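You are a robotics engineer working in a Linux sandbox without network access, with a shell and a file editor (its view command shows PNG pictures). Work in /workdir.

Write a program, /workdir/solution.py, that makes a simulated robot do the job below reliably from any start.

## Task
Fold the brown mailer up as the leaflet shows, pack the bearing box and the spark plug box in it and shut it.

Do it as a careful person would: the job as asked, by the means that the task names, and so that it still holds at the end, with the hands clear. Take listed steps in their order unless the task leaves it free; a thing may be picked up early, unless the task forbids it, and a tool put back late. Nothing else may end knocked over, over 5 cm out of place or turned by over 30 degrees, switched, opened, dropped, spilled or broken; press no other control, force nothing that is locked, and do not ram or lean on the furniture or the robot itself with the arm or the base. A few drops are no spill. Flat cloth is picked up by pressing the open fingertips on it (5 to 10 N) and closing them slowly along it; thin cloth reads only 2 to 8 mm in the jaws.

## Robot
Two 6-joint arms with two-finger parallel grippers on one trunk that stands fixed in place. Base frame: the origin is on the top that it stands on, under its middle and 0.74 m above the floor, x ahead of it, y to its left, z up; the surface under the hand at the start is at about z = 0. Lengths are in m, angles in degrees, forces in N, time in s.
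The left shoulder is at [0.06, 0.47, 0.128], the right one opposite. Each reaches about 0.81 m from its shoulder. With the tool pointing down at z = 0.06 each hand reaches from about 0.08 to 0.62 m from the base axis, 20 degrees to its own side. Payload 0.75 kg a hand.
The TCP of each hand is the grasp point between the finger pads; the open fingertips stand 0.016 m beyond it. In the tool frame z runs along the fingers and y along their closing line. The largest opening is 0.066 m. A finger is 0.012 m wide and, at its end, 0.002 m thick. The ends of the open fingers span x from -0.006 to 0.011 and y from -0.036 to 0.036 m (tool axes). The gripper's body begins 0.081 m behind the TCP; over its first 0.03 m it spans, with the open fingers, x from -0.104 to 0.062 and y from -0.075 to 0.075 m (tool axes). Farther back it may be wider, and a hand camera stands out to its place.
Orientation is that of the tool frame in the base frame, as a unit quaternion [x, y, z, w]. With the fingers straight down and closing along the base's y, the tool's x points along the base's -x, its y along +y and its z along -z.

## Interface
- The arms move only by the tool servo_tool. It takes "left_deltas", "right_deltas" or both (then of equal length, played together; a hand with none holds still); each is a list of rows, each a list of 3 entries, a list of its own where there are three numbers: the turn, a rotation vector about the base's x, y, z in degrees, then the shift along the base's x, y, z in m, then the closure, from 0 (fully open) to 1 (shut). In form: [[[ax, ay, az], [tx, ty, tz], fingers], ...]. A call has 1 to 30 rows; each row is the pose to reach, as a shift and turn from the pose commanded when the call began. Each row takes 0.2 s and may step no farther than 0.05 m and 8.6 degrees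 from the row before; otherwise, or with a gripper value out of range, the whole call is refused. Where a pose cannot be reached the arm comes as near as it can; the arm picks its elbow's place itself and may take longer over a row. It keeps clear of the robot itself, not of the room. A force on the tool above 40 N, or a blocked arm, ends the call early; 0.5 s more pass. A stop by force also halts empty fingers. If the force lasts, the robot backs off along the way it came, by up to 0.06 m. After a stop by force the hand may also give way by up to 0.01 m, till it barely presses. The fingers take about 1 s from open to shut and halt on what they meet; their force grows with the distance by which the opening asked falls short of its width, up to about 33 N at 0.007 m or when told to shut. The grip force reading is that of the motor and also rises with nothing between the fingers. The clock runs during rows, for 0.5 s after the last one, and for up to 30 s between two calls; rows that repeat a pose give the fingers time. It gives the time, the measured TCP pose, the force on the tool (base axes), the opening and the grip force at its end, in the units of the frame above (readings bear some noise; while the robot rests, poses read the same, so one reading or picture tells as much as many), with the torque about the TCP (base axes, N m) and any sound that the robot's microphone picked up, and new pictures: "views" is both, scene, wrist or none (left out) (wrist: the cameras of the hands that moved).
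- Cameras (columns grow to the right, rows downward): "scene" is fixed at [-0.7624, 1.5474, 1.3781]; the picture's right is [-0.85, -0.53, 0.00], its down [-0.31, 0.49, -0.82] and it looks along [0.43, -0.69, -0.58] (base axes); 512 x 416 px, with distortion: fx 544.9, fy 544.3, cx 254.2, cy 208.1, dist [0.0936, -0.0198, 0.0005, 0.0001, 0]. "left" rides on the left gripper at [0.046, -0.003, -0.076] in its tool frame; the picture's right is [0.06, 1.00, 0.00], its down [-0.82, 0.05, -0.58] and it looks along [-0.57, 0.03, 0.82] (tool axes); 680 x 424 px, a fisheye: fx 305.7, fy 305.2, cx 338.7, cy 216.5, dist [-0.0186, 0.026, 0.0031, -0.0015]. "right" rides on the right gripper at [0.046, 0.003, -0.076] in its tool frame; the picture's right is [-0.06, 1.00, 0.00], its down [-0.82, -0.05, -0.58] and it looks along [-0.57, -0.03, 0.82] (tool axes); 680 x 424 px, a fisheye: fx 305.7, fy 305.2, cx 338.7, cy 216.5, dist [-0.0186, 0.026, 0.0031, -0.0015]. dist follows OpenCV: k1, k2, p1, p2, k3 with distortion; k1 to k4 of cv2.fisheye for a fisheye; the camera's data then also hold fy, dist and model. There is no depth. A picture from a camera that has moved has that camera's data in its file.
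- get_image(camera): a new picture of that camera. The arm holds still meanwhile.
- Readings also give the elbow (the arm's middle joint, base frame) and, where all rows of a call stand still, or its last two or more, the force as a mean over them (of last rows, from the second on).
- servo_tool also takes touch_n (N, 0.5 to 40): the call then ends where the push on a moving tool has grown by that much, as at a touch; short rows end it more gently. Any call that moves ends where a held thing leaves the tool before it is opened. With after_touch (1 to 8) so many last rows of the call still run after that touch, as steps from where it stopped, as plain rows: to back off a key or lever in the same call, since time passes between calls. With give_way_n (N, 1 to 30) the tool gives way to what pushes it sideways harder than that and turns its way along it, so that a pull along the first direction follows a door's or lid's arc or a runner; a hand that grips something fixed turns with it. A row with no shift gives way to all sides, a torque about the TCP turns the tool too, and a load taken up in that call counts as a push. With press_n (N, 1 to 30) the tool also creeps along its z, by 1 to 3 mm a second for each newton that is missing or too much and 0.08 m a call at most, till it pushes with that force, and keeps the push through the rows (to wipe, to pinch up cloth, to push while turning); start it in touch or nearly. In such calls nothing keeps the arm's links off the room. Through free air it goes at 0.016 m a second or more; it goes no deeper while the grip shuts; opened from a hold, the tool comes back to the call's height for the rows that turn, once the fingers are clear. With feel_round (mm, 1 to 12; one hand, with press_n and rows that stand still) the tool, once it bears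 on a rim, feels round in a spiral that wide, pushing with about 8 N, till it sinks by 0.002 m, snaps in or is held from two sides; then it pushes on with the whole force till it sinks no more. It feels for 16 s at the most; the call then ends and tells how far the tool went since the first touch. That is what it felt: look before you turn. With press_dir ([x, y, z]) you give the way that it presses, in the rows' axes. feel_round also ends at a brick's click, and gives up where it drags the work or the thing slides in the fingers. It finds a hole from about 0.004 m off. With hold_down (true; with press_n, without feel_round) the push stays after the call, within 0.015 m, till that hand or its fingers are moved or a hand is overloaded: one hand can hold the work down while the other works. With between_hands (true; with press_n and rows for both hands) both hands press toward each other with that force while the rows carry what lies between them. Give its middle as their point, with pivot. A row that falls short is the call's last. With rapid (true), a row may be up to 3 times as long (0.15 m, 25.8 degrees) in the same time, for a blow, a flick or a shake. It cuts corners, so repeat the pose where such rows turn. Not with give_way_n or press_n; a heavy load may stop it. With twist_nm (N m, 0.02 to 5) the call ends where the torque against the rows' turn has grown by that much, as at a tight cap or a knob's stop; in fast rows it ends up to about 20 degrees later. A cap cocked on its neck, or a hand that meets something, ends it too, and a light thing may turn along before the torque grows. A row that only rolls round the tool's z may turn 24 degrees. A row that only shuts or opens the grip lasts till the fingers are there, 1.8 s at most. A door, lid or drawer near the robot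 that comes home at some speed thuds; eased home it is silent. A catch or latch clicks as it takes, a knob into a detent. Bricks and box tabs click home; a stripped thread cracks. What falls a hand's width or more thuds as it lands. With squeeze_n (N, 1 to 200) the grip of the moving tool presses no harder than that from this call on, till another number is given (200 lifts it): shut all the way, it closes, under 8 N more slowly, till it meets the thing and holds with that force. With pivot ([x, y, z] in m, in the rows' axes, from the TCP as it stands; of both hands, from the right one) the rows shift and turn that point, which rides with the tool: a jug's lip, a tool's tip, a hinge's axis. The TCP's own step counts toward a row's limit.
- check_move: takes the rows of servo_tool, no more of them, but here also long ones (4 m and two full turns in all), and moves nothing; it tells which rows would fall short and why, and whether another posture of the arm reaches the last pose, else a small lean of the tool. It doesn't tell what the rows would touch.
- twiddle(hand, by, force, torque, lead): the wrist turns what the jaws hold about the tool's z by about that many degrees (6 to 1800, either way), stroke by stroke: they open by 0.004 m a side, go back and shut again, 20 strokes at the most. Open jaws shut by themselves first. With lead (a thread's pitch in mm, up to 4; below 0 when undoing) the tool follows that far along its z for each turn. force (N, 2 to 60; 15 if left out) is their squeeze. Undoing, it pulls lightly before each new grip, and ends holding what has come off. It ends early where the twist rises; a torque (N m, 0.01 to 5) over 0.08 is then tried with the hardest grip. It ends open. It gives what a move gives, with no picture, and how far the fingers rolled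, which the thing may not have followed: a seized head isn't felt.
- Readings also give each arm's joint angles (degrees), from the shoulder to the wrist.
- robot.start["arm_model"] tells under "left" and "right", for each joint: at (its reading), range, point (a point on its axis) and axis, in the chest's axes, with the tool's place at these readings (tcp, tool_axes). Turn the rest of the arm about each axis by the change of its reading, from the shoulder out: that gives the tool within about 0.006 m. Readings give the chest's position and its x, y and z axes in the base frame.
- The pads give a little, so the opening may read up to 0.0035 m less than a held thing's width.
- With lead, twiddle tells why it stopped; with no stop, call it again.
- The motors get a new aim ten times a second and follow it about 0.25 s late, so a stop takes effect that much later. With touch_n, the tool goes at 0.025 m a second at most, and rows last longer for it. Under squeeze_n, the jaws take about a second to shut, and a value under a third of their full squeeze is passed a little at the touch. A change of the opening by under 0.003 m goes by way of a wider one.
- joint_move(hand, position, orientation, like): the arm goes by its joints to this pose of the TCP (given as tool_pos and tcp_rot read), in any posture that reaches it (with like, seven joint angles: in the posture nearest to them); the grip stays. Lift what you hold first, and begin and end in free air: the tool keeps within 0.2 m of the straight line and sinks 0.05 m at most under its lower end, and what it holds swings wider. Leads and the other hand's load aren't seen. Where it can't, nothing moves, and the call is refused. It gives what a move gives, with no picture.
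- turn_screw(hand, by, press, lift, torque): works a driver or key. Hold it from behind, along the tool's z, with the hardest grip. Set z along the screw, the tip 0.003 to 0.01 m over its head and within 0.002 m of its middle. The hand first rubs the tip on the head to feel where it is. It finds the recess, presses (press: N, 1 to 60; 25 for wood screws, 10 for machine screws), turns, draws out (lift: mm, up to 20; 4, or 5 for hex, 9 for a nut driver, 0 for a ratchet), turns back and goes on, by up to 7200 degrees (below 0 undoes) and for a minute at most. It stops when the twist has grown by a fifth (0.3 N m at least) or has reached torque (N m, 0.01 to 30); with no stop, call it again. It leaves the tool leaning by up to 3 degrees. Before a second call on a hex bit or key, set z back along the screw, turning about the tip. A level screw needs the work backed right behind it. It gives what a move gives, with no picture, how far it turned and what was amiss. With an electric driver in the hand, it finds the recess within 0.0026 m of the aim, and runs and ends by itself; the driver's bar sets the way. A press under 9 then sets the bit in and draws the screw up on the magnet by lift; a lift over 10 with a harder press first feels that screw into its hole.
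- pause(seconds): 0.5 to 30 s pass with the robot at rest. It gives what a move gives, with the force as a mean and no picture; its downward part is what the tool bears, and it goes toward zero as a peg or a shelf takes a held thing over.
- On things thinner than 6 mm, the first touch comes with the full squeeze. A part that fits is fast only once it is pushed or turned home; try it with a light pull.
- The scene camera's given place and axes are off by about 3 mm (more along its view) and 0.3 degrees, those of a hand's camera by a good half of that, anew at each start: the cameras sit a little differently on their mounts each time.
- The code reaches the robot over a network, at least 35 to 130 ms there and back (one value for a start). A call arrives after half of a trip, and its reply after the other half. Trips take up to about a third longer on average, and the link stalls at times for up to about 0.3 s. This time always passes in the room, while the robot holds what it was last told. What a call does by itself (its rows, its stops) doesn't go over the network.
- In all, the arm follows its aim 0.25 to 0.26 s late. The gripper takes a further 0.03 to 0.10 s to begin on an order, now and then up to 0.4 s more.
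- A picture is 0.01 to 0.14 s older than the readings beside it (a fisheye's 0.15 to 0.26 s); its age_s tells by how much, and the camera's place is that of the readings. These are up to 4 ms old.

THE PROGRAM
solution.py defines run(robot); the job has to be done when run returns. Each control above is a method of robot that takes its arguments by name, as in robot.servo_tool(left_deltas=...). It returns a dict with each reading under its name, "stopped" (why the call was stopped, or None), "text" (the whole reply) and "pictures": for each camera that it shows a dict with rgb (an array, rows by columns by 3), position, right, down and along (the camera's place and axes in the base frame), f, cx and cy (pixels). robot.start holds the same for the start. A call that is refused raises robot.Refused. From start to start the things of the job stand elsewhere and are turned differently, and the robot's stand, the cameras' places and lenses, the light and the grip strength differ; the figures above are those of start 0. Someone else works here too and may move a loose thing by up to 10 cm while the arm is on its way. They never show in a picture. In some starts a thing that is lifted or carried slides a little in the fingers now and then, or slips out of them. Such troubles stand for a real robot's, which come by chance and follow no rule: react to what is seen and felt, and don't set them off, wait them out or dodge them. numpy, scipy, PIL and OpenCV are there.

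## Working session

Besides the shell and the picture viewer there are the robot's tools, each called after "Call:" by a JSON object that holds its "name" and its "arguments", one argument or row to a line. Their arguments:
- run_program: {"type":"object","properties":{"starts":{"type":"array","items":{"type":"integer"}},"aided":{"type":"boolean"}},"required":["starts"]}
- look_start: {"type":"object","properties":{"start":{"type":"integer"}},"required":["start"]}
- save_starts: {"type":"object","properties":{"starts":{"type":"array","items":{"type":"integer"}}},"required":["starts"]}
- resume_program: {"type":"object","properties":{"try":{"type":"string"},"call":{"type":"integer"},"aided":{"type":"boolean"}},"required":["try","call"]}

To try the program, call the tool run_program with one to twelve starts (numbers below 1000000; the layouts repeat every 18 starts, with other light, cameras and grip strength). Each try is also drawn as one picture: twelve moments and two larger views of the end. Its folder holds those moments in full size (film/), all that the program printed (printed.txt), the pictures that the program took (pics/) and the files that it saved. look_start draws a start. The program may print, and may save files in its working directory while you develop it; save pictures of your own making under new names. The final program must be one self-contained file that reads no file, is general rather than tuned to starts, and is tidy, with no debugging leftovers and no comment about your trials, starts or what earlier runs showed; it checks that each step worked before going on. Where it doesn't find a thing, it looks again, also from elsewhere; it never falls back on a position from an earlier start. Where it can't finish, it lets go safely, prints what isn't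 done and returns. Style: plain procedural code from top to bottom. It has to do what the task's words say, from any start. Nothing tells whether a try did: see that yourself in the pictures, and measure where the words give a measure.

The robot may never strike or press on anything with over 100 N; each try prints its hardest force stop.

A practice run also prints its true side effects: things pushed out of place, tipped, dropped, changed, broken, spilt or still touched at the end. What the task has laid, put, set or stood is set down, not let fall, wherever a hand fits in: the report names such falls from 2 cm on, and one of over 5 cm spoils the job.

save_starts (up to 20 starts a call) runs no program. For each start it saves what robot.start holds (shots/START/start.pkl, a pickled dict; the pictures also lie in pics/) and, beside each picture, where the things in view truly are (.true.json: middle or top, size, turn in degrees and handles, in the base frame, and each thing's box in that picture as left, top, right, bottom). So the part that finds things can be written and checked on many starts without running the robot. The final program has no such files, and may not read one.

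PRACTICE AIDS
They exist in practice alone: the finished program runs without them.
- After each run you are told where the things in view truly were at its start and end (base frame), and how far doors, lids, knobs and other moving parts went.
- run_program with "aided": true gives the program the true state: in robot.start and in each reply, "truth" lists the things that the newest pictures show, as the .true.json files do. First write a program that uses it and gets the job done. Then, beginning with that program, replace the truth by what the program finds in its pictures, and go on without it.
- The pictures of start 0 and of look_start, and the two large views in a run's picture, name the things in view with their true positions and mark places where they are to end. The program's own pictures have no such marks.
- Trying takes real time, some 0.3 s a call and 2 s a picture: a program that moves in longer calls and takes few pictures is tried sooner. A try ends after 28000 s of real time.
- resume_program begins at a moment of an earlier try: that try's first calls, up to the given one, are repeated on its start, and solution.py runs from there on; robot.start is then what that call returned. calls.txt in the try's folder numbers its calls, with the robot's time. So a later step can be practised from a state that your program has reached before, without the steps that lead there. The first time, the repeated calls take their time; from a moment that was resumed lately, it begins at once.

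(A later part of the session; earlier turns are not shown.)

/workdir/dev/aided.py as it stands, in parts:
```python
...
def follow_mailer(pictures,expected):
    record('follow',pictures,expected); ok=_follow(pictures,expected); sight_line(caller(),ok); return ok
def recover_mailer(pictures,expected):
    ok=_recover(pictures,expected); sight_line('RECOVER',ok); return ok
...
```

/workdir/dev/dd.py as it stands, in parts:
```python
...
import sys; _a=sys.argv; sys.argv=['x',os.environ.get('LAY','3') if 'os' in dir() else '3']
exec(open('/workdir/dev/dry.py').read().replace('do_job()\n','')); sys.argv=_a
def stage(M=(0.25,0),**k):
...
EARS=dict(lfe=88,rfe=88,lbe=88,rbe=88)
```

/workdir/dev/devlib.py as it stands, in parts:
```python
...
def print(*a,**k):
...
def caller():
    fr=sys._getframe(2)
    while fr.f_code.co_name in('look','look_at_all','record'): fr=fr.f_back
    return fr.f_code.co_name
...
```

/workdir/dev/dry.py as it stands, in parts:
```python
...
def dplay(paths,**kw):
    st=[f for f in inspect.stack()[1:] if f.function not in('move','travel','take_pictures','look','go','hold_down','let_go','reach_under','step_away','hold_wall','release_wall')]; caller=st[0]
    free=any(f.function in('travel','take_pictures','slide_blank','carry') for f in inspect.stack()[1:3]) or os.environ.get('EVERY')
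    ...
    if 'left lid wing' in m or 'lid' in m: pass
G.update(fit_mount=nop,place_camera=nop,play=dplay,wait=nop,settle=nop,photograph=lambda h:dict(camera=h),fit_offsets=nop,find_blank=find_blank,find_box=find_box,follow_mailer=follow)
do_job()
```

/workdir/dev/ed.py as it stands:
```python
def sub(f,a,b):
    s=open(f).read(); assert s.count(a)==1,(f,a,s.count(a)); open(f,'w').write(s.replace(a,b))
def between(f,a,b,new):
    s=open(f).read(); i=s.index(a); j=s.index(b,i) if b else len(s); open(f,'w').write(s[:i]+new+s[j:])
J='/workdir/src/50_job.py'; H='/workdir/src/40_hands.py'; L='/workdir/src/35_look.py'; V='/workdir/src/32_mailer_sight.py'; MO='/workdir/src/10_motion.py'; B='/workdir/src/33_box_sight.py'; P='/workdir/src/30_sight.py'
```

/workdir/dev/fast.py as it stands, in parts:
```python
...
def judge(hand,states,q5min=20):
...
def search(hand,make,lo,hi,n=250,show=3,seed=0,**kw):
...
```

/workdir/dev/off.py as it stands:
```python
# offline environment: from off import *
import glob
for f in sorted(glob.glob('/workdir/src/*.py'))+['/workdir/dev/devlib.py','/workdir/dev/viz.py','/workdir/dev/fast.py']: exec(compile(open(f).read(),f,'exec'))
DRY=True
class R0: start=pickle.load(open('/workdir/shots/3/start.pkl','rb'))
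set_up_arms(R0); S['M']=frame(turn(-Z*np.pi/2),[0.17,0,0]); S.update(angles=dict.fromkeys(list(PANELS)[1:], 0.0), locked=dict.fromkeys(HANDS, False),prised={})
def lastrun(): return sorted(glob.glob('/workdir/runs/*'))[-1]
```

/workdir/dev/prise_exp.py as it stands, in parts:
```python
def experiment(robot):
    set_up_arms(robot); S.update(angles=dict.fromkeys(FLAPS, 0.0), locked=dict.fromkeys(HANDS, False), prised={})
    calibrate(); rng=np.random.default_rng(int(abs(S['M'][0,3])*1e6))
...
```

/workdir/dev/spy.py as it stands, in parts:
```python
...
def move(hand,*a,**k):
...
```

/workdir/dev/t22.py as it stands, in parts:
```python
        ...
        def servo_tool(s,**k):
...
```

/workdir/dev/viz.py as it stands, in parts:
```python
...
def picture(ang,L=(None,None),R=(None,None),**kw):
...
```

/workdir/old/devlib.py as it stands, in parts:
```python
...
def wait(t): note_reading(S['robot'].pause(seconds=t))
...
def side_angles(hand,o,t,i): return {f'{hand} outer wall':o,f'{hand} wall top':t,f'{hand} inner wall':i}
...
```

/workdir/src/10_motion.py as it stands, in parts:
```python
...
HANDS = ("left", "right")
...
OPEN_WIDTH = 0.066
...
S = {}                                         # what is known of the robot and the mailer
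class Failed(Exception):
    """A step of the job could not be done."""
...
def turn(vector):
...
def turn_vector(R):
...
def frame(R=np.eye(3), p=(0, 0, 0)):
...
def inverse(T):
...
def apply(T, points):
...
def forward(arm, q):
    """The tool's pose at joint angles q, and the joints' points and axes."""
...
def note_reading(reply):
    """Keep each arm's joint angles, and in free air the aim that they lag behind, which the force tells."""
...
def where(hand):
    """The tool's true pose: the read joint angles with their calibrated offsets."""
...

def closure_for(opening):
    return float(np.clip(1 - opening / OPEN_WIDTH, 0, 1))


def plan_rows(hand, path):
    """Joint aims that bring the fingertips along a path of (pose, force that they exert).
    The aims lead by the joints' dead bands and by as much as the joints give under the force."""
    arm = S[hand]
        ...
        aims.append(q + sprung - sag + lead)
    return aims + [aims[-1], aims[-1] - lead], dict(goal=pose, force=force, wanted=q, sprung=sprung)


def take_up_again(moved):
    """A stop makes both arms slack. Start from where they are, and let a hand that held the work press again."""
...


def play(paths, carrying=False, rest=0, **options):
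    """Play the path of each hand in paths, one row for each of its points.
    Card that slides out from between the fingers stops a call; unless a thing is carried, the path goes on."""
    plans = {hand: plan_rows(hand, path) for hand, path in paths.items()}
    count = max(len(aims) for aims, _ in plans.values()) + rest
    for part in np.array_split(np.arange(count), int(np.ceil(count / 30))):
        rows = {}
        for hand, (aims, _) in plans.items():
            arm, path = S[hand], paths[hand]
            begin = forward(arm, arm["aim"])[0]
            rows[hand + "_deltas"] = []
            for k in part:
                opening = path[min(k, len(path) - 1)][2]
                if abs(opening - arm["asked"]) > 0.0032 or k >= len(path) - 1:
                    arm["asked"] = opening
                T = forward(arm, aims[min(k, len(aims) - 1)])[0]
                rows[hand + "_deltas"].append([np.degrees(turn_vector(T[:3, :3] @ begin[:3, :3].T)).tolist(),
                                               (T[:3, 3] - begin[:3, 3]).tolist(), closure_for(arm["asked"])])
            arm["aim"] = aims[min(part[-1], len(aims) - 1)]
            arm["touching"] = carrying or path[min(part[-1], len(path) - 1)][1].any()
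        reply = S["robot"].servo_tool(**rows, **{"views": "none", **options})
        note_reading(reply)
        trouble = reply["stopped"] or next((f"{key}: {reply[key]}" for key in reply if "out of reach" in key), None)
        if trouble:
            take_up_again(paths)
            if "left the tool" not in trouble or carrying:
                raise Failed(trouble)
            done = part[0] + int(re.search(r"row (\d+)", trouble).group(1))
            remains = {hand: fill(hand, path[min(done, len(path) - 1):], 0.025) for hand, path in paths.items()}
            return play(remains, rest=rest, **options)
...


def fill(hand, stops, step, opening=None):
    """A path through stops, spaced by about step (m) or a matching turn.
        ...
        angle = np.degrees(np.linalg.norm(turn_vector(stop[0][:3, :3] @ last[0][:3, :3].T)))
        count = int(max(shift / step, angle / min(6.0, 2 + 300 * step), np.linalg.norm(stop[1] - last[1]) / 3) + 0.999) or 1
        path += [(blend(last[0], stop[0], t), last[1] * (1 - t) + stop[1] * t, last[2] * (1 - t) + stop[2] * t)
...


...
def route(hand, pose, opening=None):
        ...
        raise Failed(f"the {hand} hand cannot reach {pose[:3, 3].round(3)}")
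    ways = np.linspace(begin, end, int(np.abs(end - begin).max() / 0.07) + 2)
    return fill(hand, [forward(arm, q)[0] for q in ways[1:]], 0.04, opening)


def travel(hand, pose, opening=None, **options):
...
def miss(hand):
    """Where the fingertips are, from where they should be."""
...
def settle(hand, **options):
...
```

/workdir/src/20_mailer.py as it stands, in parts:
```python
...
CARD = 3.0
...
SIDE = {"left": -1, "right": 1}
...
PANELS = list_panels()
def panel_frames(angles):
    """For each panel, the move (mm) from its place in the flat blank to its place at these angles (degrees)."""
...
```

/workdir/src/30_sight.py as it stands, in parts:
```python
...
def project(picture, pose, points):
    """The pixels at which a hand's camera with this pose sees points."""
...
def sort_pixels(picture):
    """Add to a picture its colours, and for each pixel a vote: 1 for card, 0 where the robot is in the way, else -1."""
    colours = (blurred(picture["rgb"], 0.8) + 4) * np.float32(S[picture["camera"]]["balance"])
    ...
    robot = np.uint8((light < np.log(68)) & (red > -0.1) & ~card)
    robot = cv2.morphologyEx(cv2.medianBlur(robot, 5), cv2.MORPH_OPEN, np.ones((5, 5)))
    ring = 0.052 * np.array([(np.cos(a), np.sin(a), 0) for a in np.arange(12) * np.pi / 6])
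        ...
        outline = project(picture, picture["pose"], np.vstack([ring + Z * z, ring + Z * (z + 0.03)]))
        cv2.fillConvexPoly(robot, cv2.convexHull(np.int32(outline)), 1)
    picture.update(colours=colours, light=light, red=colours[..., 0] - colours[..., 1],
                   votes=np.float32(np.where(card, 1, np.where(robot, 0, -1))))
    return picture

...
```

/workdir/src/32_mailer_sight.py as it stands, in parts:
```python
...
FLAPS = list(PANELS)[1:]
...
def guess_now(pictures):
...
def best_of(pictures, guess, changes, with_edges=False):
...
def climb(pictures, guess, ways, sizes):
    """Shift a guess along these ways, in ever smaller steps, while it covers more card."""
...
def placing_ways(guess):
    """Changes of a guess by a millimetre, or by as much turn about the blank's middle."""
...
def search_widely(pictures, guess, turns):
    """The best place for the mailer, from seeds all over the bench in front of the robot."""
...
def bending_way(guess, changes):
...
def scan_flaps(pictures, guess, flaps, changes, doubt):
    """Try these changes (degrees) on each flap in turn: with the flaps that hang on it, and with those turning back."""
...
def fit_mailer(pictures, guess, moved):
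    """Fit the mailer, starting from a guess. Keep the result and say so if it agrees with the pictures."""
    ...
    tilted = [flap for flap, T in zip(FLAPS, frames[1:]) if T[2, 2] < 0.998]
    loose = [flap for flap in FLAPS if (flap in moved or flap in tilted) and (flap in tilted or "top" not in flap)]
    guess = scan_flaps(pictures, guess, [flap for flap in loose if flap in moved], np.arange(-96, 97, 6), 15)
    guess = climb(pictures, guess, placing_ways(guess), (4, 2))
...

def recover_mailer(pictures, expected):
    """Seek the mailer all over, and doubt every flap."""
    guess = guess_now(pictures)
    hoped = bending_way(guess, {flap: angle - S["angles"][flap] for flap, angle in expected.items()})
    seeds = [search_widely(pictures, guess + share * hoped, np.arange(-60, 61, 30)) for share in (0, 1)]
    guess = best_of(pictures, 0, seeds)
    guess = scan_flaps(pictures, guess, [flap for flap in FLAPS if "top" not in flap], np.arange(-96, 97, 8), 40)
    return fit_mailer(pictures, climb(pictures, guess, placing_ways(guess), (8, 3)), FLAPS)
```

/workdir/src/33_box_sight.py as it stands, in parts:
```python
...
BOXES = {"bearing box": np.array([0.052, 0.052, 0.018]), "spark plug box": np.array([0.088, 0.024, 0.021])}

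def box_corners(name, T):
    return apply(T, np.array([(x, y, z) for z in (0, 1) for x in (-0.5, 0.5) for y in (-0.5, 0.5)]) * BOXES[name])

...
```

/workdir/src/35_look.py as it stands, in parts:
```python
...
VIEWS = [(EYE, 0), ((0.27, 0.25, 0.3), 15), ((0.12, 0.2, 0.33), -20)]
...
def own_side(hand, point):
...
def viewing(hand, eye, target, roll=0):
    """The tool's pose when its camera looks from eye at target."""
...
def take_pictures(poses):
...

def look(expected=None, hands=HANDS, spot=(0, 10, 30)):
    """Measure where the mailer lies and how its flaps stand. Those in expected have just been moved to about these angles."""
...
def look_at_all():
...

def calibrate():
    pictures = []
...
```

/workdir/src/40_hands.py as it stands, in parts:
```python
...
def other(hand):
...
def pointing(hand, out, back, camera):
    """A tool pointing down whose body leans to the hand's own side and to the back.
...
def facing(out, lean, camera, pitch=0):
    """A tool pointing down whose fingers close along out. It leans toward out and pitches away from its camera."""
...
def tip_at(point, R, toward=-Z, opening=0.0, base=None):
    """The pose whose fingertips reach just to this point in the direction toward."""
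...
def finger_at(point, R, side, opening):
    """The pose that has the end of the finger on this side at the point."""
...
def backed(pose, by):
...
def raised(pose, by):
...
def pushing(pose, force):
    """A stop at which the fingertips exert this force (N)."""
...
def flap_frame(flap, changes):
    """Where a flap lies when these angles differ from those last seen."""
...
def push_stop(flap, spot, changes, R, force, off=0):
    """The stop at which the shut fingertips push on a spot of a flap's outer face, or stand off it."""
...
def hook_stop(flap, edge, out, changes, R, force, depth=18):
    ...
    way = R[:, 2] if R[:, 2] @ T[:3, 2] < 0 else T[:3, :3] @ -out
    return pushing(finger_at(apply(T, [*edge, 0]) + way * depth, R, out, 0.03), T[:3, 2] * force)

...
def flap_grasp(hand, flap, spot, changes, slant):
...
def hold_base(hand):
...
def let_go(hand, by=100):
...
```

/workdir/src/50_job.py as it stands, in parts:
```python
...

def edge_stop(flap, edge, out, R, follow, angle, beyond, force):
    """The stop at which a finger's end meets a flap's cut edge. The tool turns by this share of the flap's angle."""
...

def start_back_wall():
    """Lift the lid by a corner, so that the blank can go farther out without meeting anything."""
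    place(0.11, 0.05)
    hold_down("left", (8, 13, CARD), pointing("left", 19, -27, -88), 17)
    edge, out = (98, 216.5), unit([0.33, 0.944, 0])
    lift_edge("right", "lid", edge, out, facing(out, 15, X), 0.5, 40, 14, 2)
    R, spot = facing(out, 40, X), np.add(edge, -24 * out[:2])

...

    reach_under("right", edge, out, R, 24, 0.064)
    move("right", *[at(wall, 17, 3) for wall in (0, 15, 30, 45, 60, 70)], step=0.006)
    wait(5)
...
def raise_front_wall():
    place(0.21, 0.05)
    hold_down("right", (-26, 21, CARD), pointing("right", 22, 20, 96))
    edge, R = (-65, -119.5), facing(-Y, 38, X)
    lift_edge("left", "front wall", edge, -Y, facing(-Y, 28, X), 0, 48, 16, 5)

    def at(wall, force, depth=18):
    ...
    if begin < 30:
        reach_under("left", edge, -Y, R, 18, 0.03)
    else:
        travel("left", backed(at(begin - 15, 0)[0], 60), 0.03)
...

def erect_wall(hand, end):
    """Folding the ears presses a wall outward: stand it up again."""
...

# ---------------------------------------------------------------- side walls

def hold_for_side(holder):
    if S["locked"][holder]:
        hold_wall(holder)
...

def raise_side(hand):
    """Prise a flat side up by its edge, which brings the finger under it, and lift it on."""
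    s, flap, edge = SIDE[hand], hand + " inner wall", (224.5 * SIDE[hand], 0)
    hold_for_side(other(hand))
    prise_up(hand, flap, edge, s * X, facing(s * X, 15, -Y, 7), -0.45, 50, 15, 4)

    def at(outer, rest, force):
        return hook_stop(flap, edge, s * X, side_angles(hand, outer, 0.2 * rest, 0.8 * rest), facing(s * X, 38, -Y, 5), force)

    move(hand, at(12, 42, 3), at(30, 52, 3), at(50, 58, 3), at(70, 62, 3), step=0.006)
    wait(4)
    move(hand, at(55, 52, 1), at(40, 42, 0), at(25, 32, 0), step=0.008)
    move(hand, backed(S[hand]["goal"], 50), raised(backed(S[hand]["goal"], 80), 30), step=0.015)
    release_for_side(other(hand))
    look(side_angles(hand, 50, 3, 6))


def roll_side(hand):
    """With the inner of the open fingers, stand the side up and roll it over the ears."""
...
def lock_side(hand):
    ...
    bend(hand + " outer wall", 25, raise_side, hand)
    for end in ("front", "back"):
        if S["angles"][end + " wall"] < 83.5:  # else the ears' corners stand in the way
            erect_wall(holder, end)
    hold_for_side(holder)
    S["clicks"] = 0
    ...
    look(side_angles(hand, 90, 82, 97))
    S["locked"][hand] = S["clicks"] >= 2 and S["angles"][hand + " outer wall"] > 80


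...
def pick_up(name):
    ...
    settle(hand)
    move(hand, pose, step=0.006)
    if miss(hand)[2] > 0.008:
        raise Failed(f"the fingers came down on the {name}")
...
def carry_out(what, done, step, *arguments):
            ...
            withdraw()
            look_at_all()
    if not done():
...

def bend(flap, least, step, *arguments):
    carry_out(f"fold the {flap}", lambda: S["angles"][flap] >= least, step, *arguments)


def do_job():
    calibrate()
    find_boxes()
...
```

```bash
cd /workdir; mkdir -p old/s068; cp src/*.py old/s068/; cd dev; python3 - <<'E'
from ed import *
# ---- motion
sub(MO,'''    """Joint aims that bring the fingertips along a path of (pose, force that they exert).
    The aims lead by the joints' dead bands and by as much as the joints give under the force."""''','''    """Joint aims that bring the fingertips along a path, each with the number of the point that it serves.
    The aims lead by the joints' dead bands and by as much as the joints give under the force."""''')
sub(MO,'''    return aims + [aims[-1], aims[-1] - lead], dict(goal=pose, force=force, wanted=q, sprung=sprung)
''','''    rows = [(arm["aim"], 0)]
    for number, aim in enumerate(aims + [aims[-1], aims[-1] - lead]):
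        step = inverse(forward(arm, rows[-1][0])[0]) @ forward(arm, aim)[0]
        count = int(max(np.linalg.norm(step[:3, 3]) / 0.046, np.linalg.norm(turn_vector(step[:3, :3])) / 0.142)) + 1
        rows += [(between, min(number, len(path) - 1)) for between in np.linspace(rows[-1][0], aim, count + 1)[1:]]
    return rows[1:], dict(goal=pose, force=force, wanted=q, sprung=sprung)
''')
between(MO,'    plans = {hand: plan_rows','def fill(','''    plans = {hand: plan_rows(hand, path) for hand, path in paths.items()}
    count = max(len(rows) for rows, _ in plans.values()) + rest
    padded = {hand: rows + rows[-1:] * (count - len(rows)) for hand, (rows, _) in plans.items()}
    for part in np.array_split(np.arange(count), int(np.ceil(count / 30))):
        deltas = {hand + "_deltas": deltas_for(hand, paths[hand], [padded[hand][k] for k in part]) for hand in paths}
        for hand, path in paths.items():
            S[hand]["touching"] = carrying or path[padded[hand][part[-1]][1]][1].any()
        try:
            reply = S["robot"].servo_tool(**deltas, **{"views": "none", **options})
        except S["robot"].Refused as refusal:
            take_up_again(paths)
            raise Failed(str(refusal))
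        note_reading(reply)
        trouble = reply["stopped"] or next((f"{key}: {reply[key]}" for key in reply if "out of reach" in key), None)
        if trouble:
            take_up_again(paths)
            if "left the tool" not in trouble or carrying:
                raise Failed(trouble)
            row = min(part[0] + int(re.search(r"row (\\d+)", trouble).group(1)), count - 1)
            remains = {hand: fill(hand, path[padded[hand][row][1]:], 0.025) for hand, path in paths.items()}
            return play(remains, rest=rest, **options)
    for hand, (_, end) in plans.items():
        S[hand].update(end)


''')
sub(MO,'def take_up_again(moved):','''def deltas_for(hand, path, rows):
    """The rows of one call, as servo_tool takes them. The fingers are only told of changes that they follow directly."""
    arm, deltas = S[hand], []
    begin = forward(arm, arm["aim"])[0]
    for arm["aim"], number in rows:
        if abs(path[number][2] - arm["asked"]) > 0.0032 or number == len(path) - 1:
            arm["asked"] = path[number][2]
        T = forward(arm, arm["aim"])[0]
        deltas.append([np.degrees(turn_vector(T[:3, :3] @ begin[:3, :3].T)).tolist(), (T[:3, 3] - begin[:3, 3]).tolist(),
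                       float(np.clip(1 - arm["asked"] / OPEN_WIDTH, 0, 1))])
    return deltas


def take_up_again(moved):''')
between(MO,'def closure_for','def plan_rows','')
sub(MO,'angle / min(6.0, 2 + 300 * step)','angle / min(7.5, 2 + 300 * step)')
sub(MO,'''    ways = np.linspace(begin, end, int(np.abs(end - begin).max() / 0.07) + 2)''','''    ways = np.linspace(begin, end, int(np.abs((end - begin) / (0.07, 0.07, 0.07, 0.09, 0.09, 0.11)).max()) + 2)''')
# ---- sight
sub(P,'''    picture.update(colours''','''    for name in BOXES.keys() & S.keys():
        outline = project(picture, picture["pose"], box_corners(name, S[name], 0.005))
        cv2.fillConvexPoly(hidden, cv2.convexHull(np.int32(outline)), 1)
    picture.update(colours''')
s=open(P).read().replace('robot = ','hidden = ').replace('medianBlur(robot','medianBlur(hidden').replace('fillConvexPoly(robot','fillConvexPoly(hidden').replace('np.where(robot','np.where(hidden').replace('0 where the robot is in the way','0 where the robot or a box is in the way'); open(P,'w').write(s)
sub(B,'''def box_corners(name, T):
    return apply(T, np.array([(x, y, z) for z in (0, 1) for x in (-0.5, 0.5) for y in (-0.5, 0.5)]) * BOXES[name])''','''def box_corners(name, T, margin=0):
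    corners = np.array([(x, y, z) for z in (0, 1) for x in (-0.5, 0.5) for y in (-0.5, 0.5)])
    return apply(T, corners * (BOXES[name] + np.multiply(margin, (2, 2, 1))))''')
sub(V,'''    loose = [flap for flap in FLAPS if (flap in moved or flap in tilted) and (flap in tilted or "top" not in flap)]
''','''    loose = [flap for flap in FLAPS if flap not in S["fast"] and (flap in tilted or flap in moved and "top" not in flap)]
''')
between(V,'def recover_mailer',None,'''def recover_mailer(pictures, expected):
    """Seek the mailer all over the bench."""
    guess = guess_now(pictures)
    hoped = bending_way(guess, {flap: angle - S["angles"][flap] for flap, angle in expected.items()})
    guess = best_of(pictures, 0, [search_widely(pictures, guess + share * hoped, np.arange(-60, 61, 30)) for share in (0, 1)])
    guess = scan_flaps(pictures, guess, [flap for flap in expected if flap not in S["fast"]], np.arange(-96, 97, 8), 40)
    return fit_mailer(pictures, climb(pictures, guess, placing_ways(guess), (8, 3)), expected)
''')
between(L,'def look(','def calibrate','''def look(expected=None, spot=(0, 10, 30)):
    """Measure where the mailer lies and how its flaps stand. Those in expected have just been moved to about these angles."""
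    for eye, roll in VIEWS:
        target = apply(S["M"], np.divide(spot, 1000))
        pictures = take_pictures({hand: viewing(hand, own_side(hand, eye), target, roll) for hand in HANDS})
        if follow_mailer(pictures, expected or {}) or recover_mailer(pictures, expected or {}):
            return
    if not recover_mailer(pictures, dict(S["angles"])):
        raise Failed("the mailer is not seen in any shape that it should have")


def look_again():
    """Look, and doubt the flaps that were last worked on."""
    look({flap: S["angles"][flap] for flap in S["worked"]})


''')
# ---- job
between(J,'def edge_stop','def start_back_wall','''def prise_up(hand, flap, edge, out, R, push, height):
    """Push a finger against the cut edge of flat card and lift it by friction, so that this flap turns.
    The finger springs forward if it has slipped off; then it feels for the edge at another height."""
    lever = np.subtract(edge, PANELS[flap][1]) @ PANELS[flap][2]

    def at(rise, beyond, up=0, inward=0):
        T = panel_frames({flap: np.degrees(np.arcsin(rise / lever))})[flap]
        return pushing(finger_at(apply(T, [*edge, 0] + out * (beyond + 1)), R, out, 0.06), Z * up - out * inward)

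    travel(hand, raised(at(0, 7)[0], 70), 0.06)
    for down in (2, 2, 1, 3, 1, 4):
        move(hand, raised(at(0, 7)[0], 7), step=0.012)
        settle(hand)
        move(hand, at(0, 7, -down), at(0, 0, -down, 2), at(0, 0, -down, push), step=0.002)
        touching = miss(hand)
        move(hand, at(11, 0, 2, push), step=0.002)
        ahead, sprung = -1000 * np.array([miss(hand), miss(hand) - touching]) @ S["M"][:3, :3] @ out
        if ahead < 0.62 * push and sprung < 4:
            move(hand, at(height, 0, 3, 7), step=0.002, rest=3)
            move(hand, at(height, 0), at(height, 14), step=0.006)
            return
        move(hand, at(11, 0), at(11, 7), step=0.008)
    raise Failed(f"the {flap} does not lift")


def reach_under(hand, flap, panel, edge, out, camera, push, height):
    """Slide a finger along the bench to under the edge of a panel that hangs on this flap. Flat card is prised up first."""
    def at(beyond, z):
        return finger_at([*edge, z] + out * beyond, facing(out, 38, camera, 5), out, 0.06)

    if apply(flap_frame(panel, {}), [*edge, 0])[2] < 0.7 * height:
        prise_up(hand, flap, edge, out, facing(out, 5, camera, 5), push, height)
    else:
        travel(hand, at(20, 70), 0.06)
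    move(hand, at(20, 10), step=0.012)
    settle(hand)
    move(hand, at(16, 4), at(-18, 4), step=0.005)


''')
sub(J,'''"left", 19, -27, -88), 17)''','''"left", 19, -27, -88), 14)''')
sub(J,'''    lift_edge("right", "lid", edge, out, facing(out, 15, X), 0.5, 40, 14, 2)
''','')
sub(J,'''    reach_under("right", edge, out, R, 24, 0.064)
''','''    reach_under("right", "back wall", "lid", edge, out, X, 12, 20)
''')
sub(J,'''    lift_edge("left", "front wall", edge, -Y, facing(-Y, 28, X), 0, 48, 16, 5)
''','')
sub(J,'''        reach_under("left", edge, -Y, R, 18, 0.03)
''','''        reach_under("left", "front wall", "front wall", edge, -Y, X, 15, 27)
''')
between(J,'def erect_wall','# ---------------------------------------------------------------- side walls','''def erect_front_wall(hand):
    """Folding the ears presses a wall outward: stand it up again."""
    hold_base(other(hand))
    poses = [push_stop("front wall", (75 * SIDE[hand], -100), {"front wall": angle}, pointing(hand, 12, -32, -80), 0)[0]
             for angle in np.linspace(min(S["angles"]["front wall"], 75) - 20, 93, 4)]
    travel(hand, backed(poses[0], 70), 0.0)
    move(hand, poses[0], step=0.012)
    move(hand, *poses[1:-1], pushing(poses[-1], Y * 3), step=0.005, rest=15)
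    move(hand, *poses[::-1], step=0.008)
    travel(hand, backed(poses[0], 70))
    let_go(other(hand))
    look({"front wall": 86})


def erect_back_wall(hand):
    """Take the lid by its foot to stand the wall up, and lean it back so that its wings are out of the sides' way."""
    hold_base(other(hand))

    def at(wall, lid):
        return flap_grasp(hand, "lid", (62 * SIDE[hand], 137), {"back wall": wall, "lid": lid}, 65)

    begin = at(S["angles"]["back wall"], S["angles"]["lid"])
    travel(hand, backed(begin, 90), 0.04)
    move(hand, begin, step=0.012)
    settle(hand)
    move(hand, begin, opening=0.001, rest=4)
    move(hand, pushing(at(93, -15), -Y * 4), step=0.003, rest=12)
    move(hand, at(89, -9), step=0.004, opening=0.008)
    move(hand, at(89, -9), opening=0.04, rest=3)
    move(hand, backed(at(89, -9), 90), step=0.015)
    let_go(other(hand))
    look({"back wall": 87, "lid": -6})


''')
between(J,'def raise_side','def roll_side','''def raise_side(hand):
    s, flap, edge = SIDE[hand], hand + " inner wall", (224.5 * SIDE[hand], 0)
    hold_for_side(other(hand))
    reach_under(hand, hand + " outer wall", flap, edge, s * X, -Y, 15, 20)

    def at(outer, depth, force):
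        changes = side_angles(hand, outer, 0.06 * outer, 0.06 * outer)
        return hook_stop(flap, edge, s * X, changes, facing(s * X, 38, -Y, 5), force, depth)

    move(hand, at(16, 24, 2), at(35, 24, 3), at(55, 24, 3), at(72, 28, 3), at(88, 32, 3), step=0.006)
    wait(4)
    move(hand, at(72, 28, 1), at(55, 24, 0), at(38, 20, 0), step=0.008)
    move(hand, backed(S[hand]["goal"], 50), raised(backed(S[hand]["goal"], 80), 30), step=0.015)
    release_for_side(other(hand))
    look(side_angles(hand, 49, 2, 2))


''')
sub(H,'''    return pushing(finger_at(apply(T, [*edge, 0]) + way * depth, R, out, 0.03), T[:3, 2] * force)''','''    return (*pushing(finger_at(apply(T, [*edge, 0]) + way * depth, R, out, 0.03), T[:3, 2] * force), 0.03)''')
sub(J,'''    for end in ("front", "back"):
        if S["angles"][end + " wall"] < 83.5:  # else the ears' corners stand in the way
            erect_wall(holder, end)
''','''    for _ in range(2):                         # leaning walls would put the ears' corners in the way
        if S["angles"]["front wall"] < 83:
            erect_front_wall(holder)
        if S["angles"]["back wall"] < 83 or S["angles"]["lid"] > 6:
            erect_back_wall(holder)
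''')
sub(J,'''    S["locked"][hand] = S["clicks"] >= 2 and S["angles"][hand + " outer wall"] > 80
''','''    if S["angles"][hand + " outer wall"] > 75:   # it would have sprung back
        S["fast"].update(side_angles(hand, 90, 82, 98), **{f"{hand} {end} ear": 90 for end in ("front", "back")})
        S["angles"].update(S["fast"])
''')
s=open(J).read().replace('S["locked"][holder]','locked(holder)').replace('S["locked"][hand]','locked(hand)').replace('look_at_all()','look_again()'); open(J,'w').write(s)
sub(J,'def hold_for_side','''def locked(hand):
    return hand + " outer wall" in S["fast"]


def hold_for_side''')
sub(J,'locked=dict.fromkeys(HANDS, False), prised={})','fast={}, worked=[])')
sub(J,'''def bend(flap, least, step, *arguments):
''','''def bend(flap, least, step, *arguments):
    parent, family = PANELS[flap][0], [flap]
    for name in FLAPS:
        family += [name] * (PANELS[name][0] in family and "ear" not in name and "wing" not in name)
    S["worked"] = [parent] * (parent != "base") + family
''')
sub(J,'''    move(hand, pose, step=0.006)
    if miss''','''    move(hand, pose, step=0.005, touch_n=25)
    if miss''')
sub('/workdir/dev/off.py',"locked=dict.fromkeys(HANDS, False),prised={})","fast={},worked=[])")
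sub('/workdir/dev/devlib.py',"'look_at_all'","'look_again'")
sub('/workdir/dev/dry.py',"'reach_under',","")
sub('/workdir/dev/dry.py',"G.update(","G.update(miss=lambda h:np.zeros(3),")
E
grep -n "look(.*\[hand\]\|hands" ../src/*.py | head; export OMP_NUM_THREADS=1; time python3 dry.py 3 2>&1 | cut -c1-170
```

```text
../src/40_hands.py:144:    """Slacken both hands, part their fingers and draw them back out of the work."""
../src/50_job.py:50:        raise Failed("the blank lies where the hands cannot move it")
l prise_up 90 prise_up  lim6=0 [ 83   2 116  -5  57 174]
l prise_up 92 prise_up  lim6=0 [ 83   9 121  -6  45 174]
l prise_up 94 prise_up  lim6=0 [ 82  10 121  -6  43 174]
l prise_up 96 prise_up  lim6=0 [ 82   8 120  -6  46 174]
l prise_up 99 prise_up  lim6=0 [ 81   7 119  -6  49 174]
l prise_up 100 prise_up  lim6=0 [ 83   6 119  -6  50 174]
UNREACH left reach_under 115 0 6 [ 87.   6. 120. -13.  50. 174.]
real	0m2.603s
user	0m2.459s
sys	0m0.055s
```

```bash
cd /workdir/dev; export OMP_NUM_THREADS=1; cat > t42.py <<'E'
from dd import *
stage((0.21,0.05),bw=33,lid=12)
hold=tip_at((-26,21,CARD),pointing("right",22,20,96))
for yaw in (-100,-95,-90,-85,-80):
  S['M']=frame(turn(Z*np.radians(yaw)),(0.21,0.05,0)); hold=tip_at((-26,21,CARD),pointing("right",22,20,96))
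  for cam in (X,-X):
   for pitch in (0,5,-8):
    st=[(finger_at((-65,-119.5-b,z),facing(-Y,lean,cam,pitch),-Y,0.06),0.06,S['angles'],hold,0) for lean,b,z in((5,7,0),(5,0,25),(38,20,10),(38,-18,4))]
    w,Q=judge('left',st); print(yaw,cam[0],pitch,f'{w[0]:.0f}',w[1],[int(q[5]) for q in Q])
E
python3 t42.py
```

```text
-100 1.0 0 -179 reach [166, 164, 174, 174]
-100 1.0 5 -194 reach [164, 162, 174, 174]
-100 1.0 -8 -160 reach [168, 167, 174, 174]
-100 -1.0 0 7 bracket/mastfoot [-14, -16, 34, 32]
-100 -1.0 5 -4 bracket/mast [-12, -14, 32, 29]
-100 -1.0 -8 16 bracket/mastfoot [-18, -20, 40, 38]
-95 1.0 0 -187 reach [172, 170, 174, 174]
-95 1.0 5 -202 reach [171, 169, 174, 174]
-95 1.0 -8 -168 reach [174, 172, 174, 174]
-95 -1.0 0 -10 bracket/mast [-8, -9, 36, 34]
-95 -1.0 5 -22 bracket/mast [-7, -8, 33, 31]
-95 -1.0 -8 6 bracket/mast [-10, -12, 42, 40]
-90 1.0 0 -194 reach [174, 174, 174, 174]
-90 1.0 5 -209 reach [174, 174, 174, 174]
-90 1.0 -8 -176 reach [174, 174, 174, 174]
-90 -1.0 0 -27 bracket/mast [-2, -3, 38, 36]
-90 -1.0 5 -25 bracket/mast [-1, -3, 35, 33]
-90 -1.0 -8 -10 bracket/mast [-2, -4, 43, 41]
-85 1.0 0 -16 reach [-174, -174, -140, -142]
-85 1.0 5 -14 reach [-174, -174, -137, -139]
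-85 1.0 -8 -18 reach [-174, -174, -144, -146]
-85 -1.0 0 -25 bracket/mast [4, 2, 39, 37]
-85 -1.0 5 -25 bracket/mast [4, 2, 37, 35]
-85 -1.0 -8 -27 bracket/mast [5, 3, 45, 43]
-80 1.0 0 1 cam/mastfoot [-170, -172, -138, -140]
-80 1.0 5 4 cam/mastfoot [-169, -171, -135, -137]
-80 1.0 -8 -22 wrist/mast [-172, -173, -142, -144]
-80 -1.0 0 -24 bracket/mast [10, 8, 41, 39]
-80 -1.0 5 -25 bracket/mast [9, 7, 38, 37]
-80 -1.0 -8 -21 bracket/mast [12, 10, 46, 45]
```

```bash
cd /workdir/dev; export OMP_NUM_THREADS=1; cat > t42.py <<'E'
from dd import *
stage((0.21,0.05),bw=33,lid=12)
for y in (0.05,0.07,0.085):
 for u in (-70,-80):
  for pitch in (0,-6,-12):
    o=[]
    for yaw,dx,dy in ((-90,0,0),(-86,0,-0.01),(-94,0,-0.01),(-86,0.01,0),(-88,-0.01,0),(-94,-0.01,0.01)):
      S['M']=frame(turn(Z*np.radians(yaw)),(0.21+dx,y+dy,0)); hold=tip_at((-26,21,CARD),pointing("right",22,20,96)); edge=(u,-119.5)
      st=[(finger_at((u,-119.5-b,z),facing(-Y,lean,-X,pitch),-Y,0.06),0.06,S['angles'],hold,0) for lean,b,z in((5,7,70),(5,7,0),(5,0,25),(38,20,10),(38,-18,4))]
      st+=[(hook_stop('front wall',edge,-Y,{'front wall':a},facing(-Y,38,-X,pitch),0)[0],0.03,{**S['angles'],'front wall':a-8},hold,0) for a in (65,90,120,150)]
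      w,Q=judge('left',st); o.append(f'{w[0]:.0f} {w[1][:22]}')
    print(y,u,pitch,' | '.join(o))
E
python3 t42.py
```

```text
0.05 -70 0 -23 bracket/mast | -23 bracket/mast | -18 bracket/mast | -22 bracket/mast | -25 bracket/mast | -12 finger-1/front wall
0.05 -70 -6 -12 finger-1/front wall | -23 bracket/mast | -12 finger-1/front wall | -22 bracket/mast | -17 bracket/mast | -12 finger-1/front wall
0.05 -70 -12 -13 finger-1/front wall | -21 bracket/mast | -13 finger-1/front wall | -13 finger-1/front wall | -13 finger-1/front wall | -13 finger-1/front wall
0.05 -80 0 -13 bracket/mast | -23 bracket/mast | -12 finger-1/front wall | -22 bracket/mast | -20 bracket/mast | -12 finger-1/front wall
0.05 -80 -6 -12 finger-1/front wall | -24 bracket/mast | -12 finger-1/front wall | -13 bracket/mast | -12 finger-1/front wall | -12 finger-1/front wall
0.05 -80 -12 -12 finger-1/front wall | -12 finger-1/front wall | -12 finger-1/front wall | -12 finger-1/front wall | -12 finger-1/front wall | -12 finger-1/front wall
0.07 -70 0 -12 finger-1/front wall | -27 bracket/mast | -12 finger-1/front wall | -17 bracket/mast | -12 finger-1/front wall | -12 finger-1/front wall
0.07 -70 -6 -12 finger-1/front wall | -14 bracket/mast | -12 finger-1/front wall | -12 finger-1/front wall | -12 finger-1/front wall | -12 finger-1/front wall
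0.07 -70 -12 -13 finger-1/front wall | -13 finger-1/front wall | -13 finger-1/front wall | -13 finger-1/front wall | -13 finger-1/front wall | -13 finger-1/front wall
0.07 -80 0 -12 finger-1/front wall | -18 bracket/mast | -12 finger-1/front wall | -12 finger-1/front wall | -12 finger-1/front wall | -12 finger-1/front wall
0.07 -80 -6 -12 finger-1/front wall | -12 finger-1/front wall | -12 finger-1/front wall | -12 finger-1/front wall | -12 finger-1/front wall | -12 finger-1/front wall
0.07 -80 -12 -12 finger-1/front wall | -12 finger-1/front wall | -12 finger-1/front wall | -12 finger-1/front wall | -12 finger-1/front wall | -12 finger-1/front wall
0.085 -70 0 -12 finger-1/front wall | -14 bracket/mast | -12 finger-1/front wall | -12 finger-1/front wall | -12 finger-1/front wall | -12 finger-1/front wall
0.085 -70 -6 -12 finger-1/front wall | -12 finger-1/front wall | -12 finger-1/front wall | -12 finger-1/front wall | -12 finger-1/front wall | -12 finger-1/front wall
0.085 -70 -12 -13 finger-1/front wall | -13 finger-1/front wall | -13 finger-1/front wall | -13 finger-1/front wall | -13 finger-1/front wall | -13 finger-1/front wall
0.085 -80 0 -12 finger-1/front wall | -12 finger-1/front wall | -12 finger-1/front wall | -12 finger-1/front wall | -12 finger-1/front wall | -12 finger-1/front wall
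0.085 -80 -6 -12 finger-1/front wall | -12 finger-1/front wall | -12 finger-1/front wall | -12 finger-1/front wall | -12 finger-1/front wall | -12 finger-1/front wall
0.085 -80 -12 -12 finger-1/front wall | -12 finger-1/front wall | -12 finger-1/front wall | -12 finger-1/front wall | -12 finger-1/front wall | -12 finger-1/front wall
```

```bash
cd /workdir/dev; export OMP_NUM_THREADS=1; python3 - <<'E'
from ed import *
sub(J,'def reach_under(hand, flap, panel, edge, out, camera, push, height):','def reach_under(hand, flap, panel, edge, out, camera, pitch, push, height):')
sub(J,'facing(out, 38, camera, 5)','facing(out, 38, camera, pitch)')
sub(J,'facing(out, 5, camera, 5)','facing(out, 5, camera, pitch)')
sub(J,'edge, out, X, 12, 20)','edge, out, X, 0, 12, 20)')
sub(J,'edge, s * X, -Y, 15, 20)','edge, s * X, -Y, 5, 15, 20)')
sub(J,'edge, -Y, X, 15, 27)','edge, -Y, -X, -10, 15, 27)')
sub(J,'edge, R = (-65, -119.5), facing(-Y, 38, X)','edge, R = (-76, -119.5), facing(-Y, 38, -X, -10)')
sub(J,'(-26, 21, CARD), pointing("right", 22, 20, 96)','(-48, 27, CARD), pointing("right", 24, 16, 96)')
s=open(J).read().replace('place(0.21, 0.05)','place(0.21, 0.07)'); open(J,'w').write(s)
E
time python3 dry.py 3 2>&1 | cut -c1-170; cat > t42.py <<'E'
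from dd import *
stage((0.21,0.07),bw=36,lid=14)
print('front'); os.environ['EVERY']='1'; os.environ['ALL']='1'; raise_front_wall()
stage((0.25,0),bw=75,lid=14,fw=88,row=49,**EARS); print('erect'); erect_back_wall('left')
stage((0.25,0),bw=84,lid=14,fw=88,low=49,row=90,rwt=82,riw=98,**EARS); print('erect'); erect_back_wall('right')
E
python3 t42.py | cut -c1-170
```

```text
l erect_back_wall 236 erect_back_wall finger+1/llw:-1@95 [  26    6  128   87   56 -123]
l erect_back_wall 245 look finger+1/llw:0@5 [ 69 -16 112  -1  72   1]
r carry 401 carry finger+1/riw:6@100 finger+1/rwt:7@100 [  72   30   87  -13   59 -102]
r carry 402 carry root+1/riw:7@11 [  74   22   80  -12   74 -103]
l carry 401 carry finger-1/liw:6@100 finger-1/lwt:7@100 [  71   29   89  -13   58 -102]
l carry 402 carry root-1/liw:7@11 [  74   21   82  -12   73 -103]
l shut_lid 533 look finger+1/tf:-7@14 [ 69 -16 112  -1  72   1]
front
r raise_front_wall 142 hold_down  [  61   38   60   26   70 -134]
r raise_front_wall 142 hold_down  [  65   47   59   27   61 -134]
r raise_front_wall 142 hold_down  [  66   49   58   27   60 -134]
l prise_up 90 prise_up  [ 83  -6 125  -5  50  -5]
l prise_up 92 prise_up  [ 83   2 131  -6  37  -3]
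l prise_up 94 prise_up  [ 82   3 131  -6  35  -4]
l prise_up 96 prise_up  [ 82   2 130  -6  38  -5]
l prise_up 99 prise_up  [ 81   0 129  -5  41  -6]
l prise_up 100 prise_up  [ 83  -1 129  -5  42  -4]
l reach_under 115 reach_under  [108   8 129 -49  57  48]
l reach_under 117 reach_under  [101   8 132 -53  52  46]
l raise_front_wall 154 raise_front_wall  [ 87   5 132 -57  45  37]
l raise_front_wall 156 raise_front_wall  [ 99   3 130 -51  54  39]
l raise_front_wall 157 raise_front_wall  [108  -4 126 -43  67  35]
r raise_front_wall 158 raise_front_wall  [  66   48   57   27   61 -133]
r raise_front_wall 158 let_go  [  61   38   59   26   71 -134]
l raise_front_wall 159 look  [ 69 -11 108   0  82  -1]
r raise_front_wall 159 look  [ 70 -17 113   2  67 -11]
erect
r hold_base 109 hold_down  [  74    6  110  -17   43 -100]
r hold_base 109 hold_down finger-1/fw:7@100 [ 72  19 108 -21  31 -98]
r hold_base 109 hold_down finger-1/fw:6@10 [ 71  21 108 -21  30 -97]
l erect_back_wall 236 erect_back_wall finger+1/llw:7@90 [  26    5  130   88   55 -127]
l erect_back_wall 237 erect_back_wall rail/llw:2@100 [  39   16  122  101   46 -133]
l erect_back_wall 239 erect_back_wall rail/llw:2@100 finger-1/lid:2@100 [  39   16  122  101   46 -133]
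l erect_back_wall 240 erect_back_wall finger+1/lid:-11@67 finger+1/llw:-11@67 [  39   17  122   98   50 -121]
l erect_back_wall 241 erect_back_wall finger+1/llw:-12@100 finger+1/lid:-12@100 [  39   17  122   98   50 -123]
l erect_back_wall 242 erect_back_wall rail/llw:2@100 [  39   17  122   98   50 -123]
l erect_back_wall 243 erect_back_wall  [  26    6  129   85   58 -117]
r erect_back_wall 244 erect_back_wall finger-1/fw:7@88 [ 72  20 108 -21  31 -98]
r erect_back_wall 244 let_go  [  74    5  110  -17   44 -101]
l erect_back_wall 245 look  [ 69 -15 111  -1  72   1]
r erect_back_wall 245 look  [ 69 -15 111  -1  72   1]
erect
l hold_base 109 hold_down  [  74    5  110  -17   43 -100]
l hold_base 109 hold_down finger+1/fw:7@100 [ 72  19 108 -21  31 -98]
l hold_base 109 hold_down finger+1/fw:6@10 [ 71  21 108 -21  30 -97]
r erect_back_wall 236 erect_back_wall  [  30    0  136   95   50 -139]
r erect_back_wall 237 erect_back_wall rail/rlw:2@100 [  42   14  127  110   43 -148]
r erect_back_wall 239 erect_back_wall rail/rlw:2@100 finger-1/lid:2@100 [  42   14  127  110   43 -148]
r erect_back_wall 240 erect_back_wall root+1/rlw:-8@100 finger+1/lid:-6@100 [  39   17  122   98   50 -121]
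r erect_back_wall 241 erect_back_wall root+1/rlw:-7@100 finger+1/lid:-5@100 [  39   17  122   98   49 -123]
r erect_back_wall 242 erect_back_wall rail/rlw:3@100 [  39   17  122   98   49 -123]
r erect_back_wall 243 erect_back_wall root+1/rlw:3@17 [  26    6  129   85   58 -117]
l erect_back_wall 244 erect_back_wall finger+1/fw:7@88 [ 71  20 108 -21  31 -98]
l erect_back_wall 244 let_go  [  74    5  110  -17   44 -101]
l erect_back_wall 245 look  [ 69 -15 111  -1  72   1]
r erect_back_wall 245 look finger-1/rlw:-3@21 [ 69 -15 111  -1  72   1]
real	0m9.457s
user	0m9.310s
sys	0m0.102s
```

```bash
cd /workdir/dev; export OMP_NUM_THREADS=1; python3 - <<'E'
from ed import *
sub(J,'(62 * SIDE[hand], 137), {"back wall": wall, "lid": lid}, 65)','(71 * SIDE[hand], 137), {"back wall": wall, "lid": lid}, 68)')
sub(J,'travel(hand, backed(begin, 90), 0.04)','travel(hand, backed(begin, 105), 0.04)')
sub(J,'move(hand, backed(at(89, -9), 90), step=0.015)','move(hand, backed(at(89, -9), 105), step=0.015)')
E
cat > t42.py <<'E'
from dd import *
os.environ['EVERY']='1'
for M in ((0.25,0),(0.24,0.012),(0.265,-0.012)):
  stage(M,bw=73,lid=9,fw=88,row=49,**EARS); print('erect'); erect_back_wall('left')
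  stage(M,bw=84,lid=14,fw=88,low=49,row=90,rwt=82,riw=98,**EARS); print('erect'); erect_back_wall('right')
stage((0.25,0),bw=75,lid=14,fw=77,**EARS); print('side'); raise_side('right')
stage((0.25,0),bw=87,lid=-6,fw=87,row=90,rwt=82,riw=98,**EARS); S['fast']={'right outer wall':90}; print('side'); raise_side('left')
stage((0.11,0.05)); print('lid'); start_back_wall()
E
python3 t42.py | grep -v "/fw:[67]\|wall 24[01]" | cut -c1-170
```

```text
erect
l erect_back_wall 239 erect_back_wall finger+1/lid:2@100 finger-1/llw:2@100 [  36   19  122  101   53 -129]
l erect_back_wall 242 erect_back_wall finger+1/llw:8@100 [  37   17  124  102   53 -128]
erect
r erect_back_wall 239 erect_back_wall finger+1/lid:2@100 finger+1/rlw:2@100 [  40   14  129  113   47 -152]
r erect_back_wall 242 erect_back_wall root+1/rlw:4@100 [  37   17  124  102   53 -128]
r erect_back_wall 243 erect_back_wall root+1/rlw:4@14 [  21    5  132   86   63 -122]
erect
l erect_back_wall 239 erect_back_wall finger+1/lid:2@100 finger-1/llw:2@100 [  35   17  125  101   54 -131]
l erect_back_wall 242 erect_back_wall finger+1/llw:8@100 [  36   15  128  102   53 -130]
erect
r erect_back_wall 239 erect_back_wall finger+1/lid:2@100 finger+1/rlw:2@100 [  43   14  129  116   46 -153]
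r erect_back_wall 242 erect_back_wall root+1/rlw:4@100 [  40   17  124  104   51 -129]
r erect_back_wall 243 erect_back_wall root+1/rlw:4@14 [  24    4  133   89   61 -122]
erect
l erect_back_wall 239 erect_back_wall finger+1/lid:2@100 finger-1/llw:2@100 [  36   21  117   99   52 -127]
l erect_back_wall 242 erect_back_wall finger+1/llw:8@100 [  37   19  120  100   52 -126]
erect
r erect_back_wall 239 erect_back_wall finger+1/lid:2@100 finger+1/rlw:2@100 [  37   15  128  109   49 -151]
r erect_back_wall 242 erect_back_wall root+1/rlw:4@100 [  34   18  123   99   55 -127]
r erect_back_wall 243 erect_back_wall root+1/rlw:4@14 [  18    7  130   84   65 -122]
side
l hold_base 109 hold_down rail/lfe:8@40 [ 71  21 108 -21  30 -97]
l release_for_side 265 release_for_side rail/lfe:8@12 [ 71  20 108 -21  31 -98]
side
r hold_for_side 256 hold_wall finger+1/row:-10@100 finger+1/rwt:-7@100 finger+1/rfe:-6@100 [ 75  15 105 -19  57 -95]
r hold_for_side 256 hold_wall finger+1/row:-10@25 finger+1/rwt:-7@25 finger+1/rfe:-6@25 [ 75  15 105 -19  57 -95]
r release_for_side 263 release_wall finger+1/row:-10@25 finger+1/rwt:-7@25 finger+1/rfe:-6@25 [ 75  15 105 -19  57 -95]
lid
```

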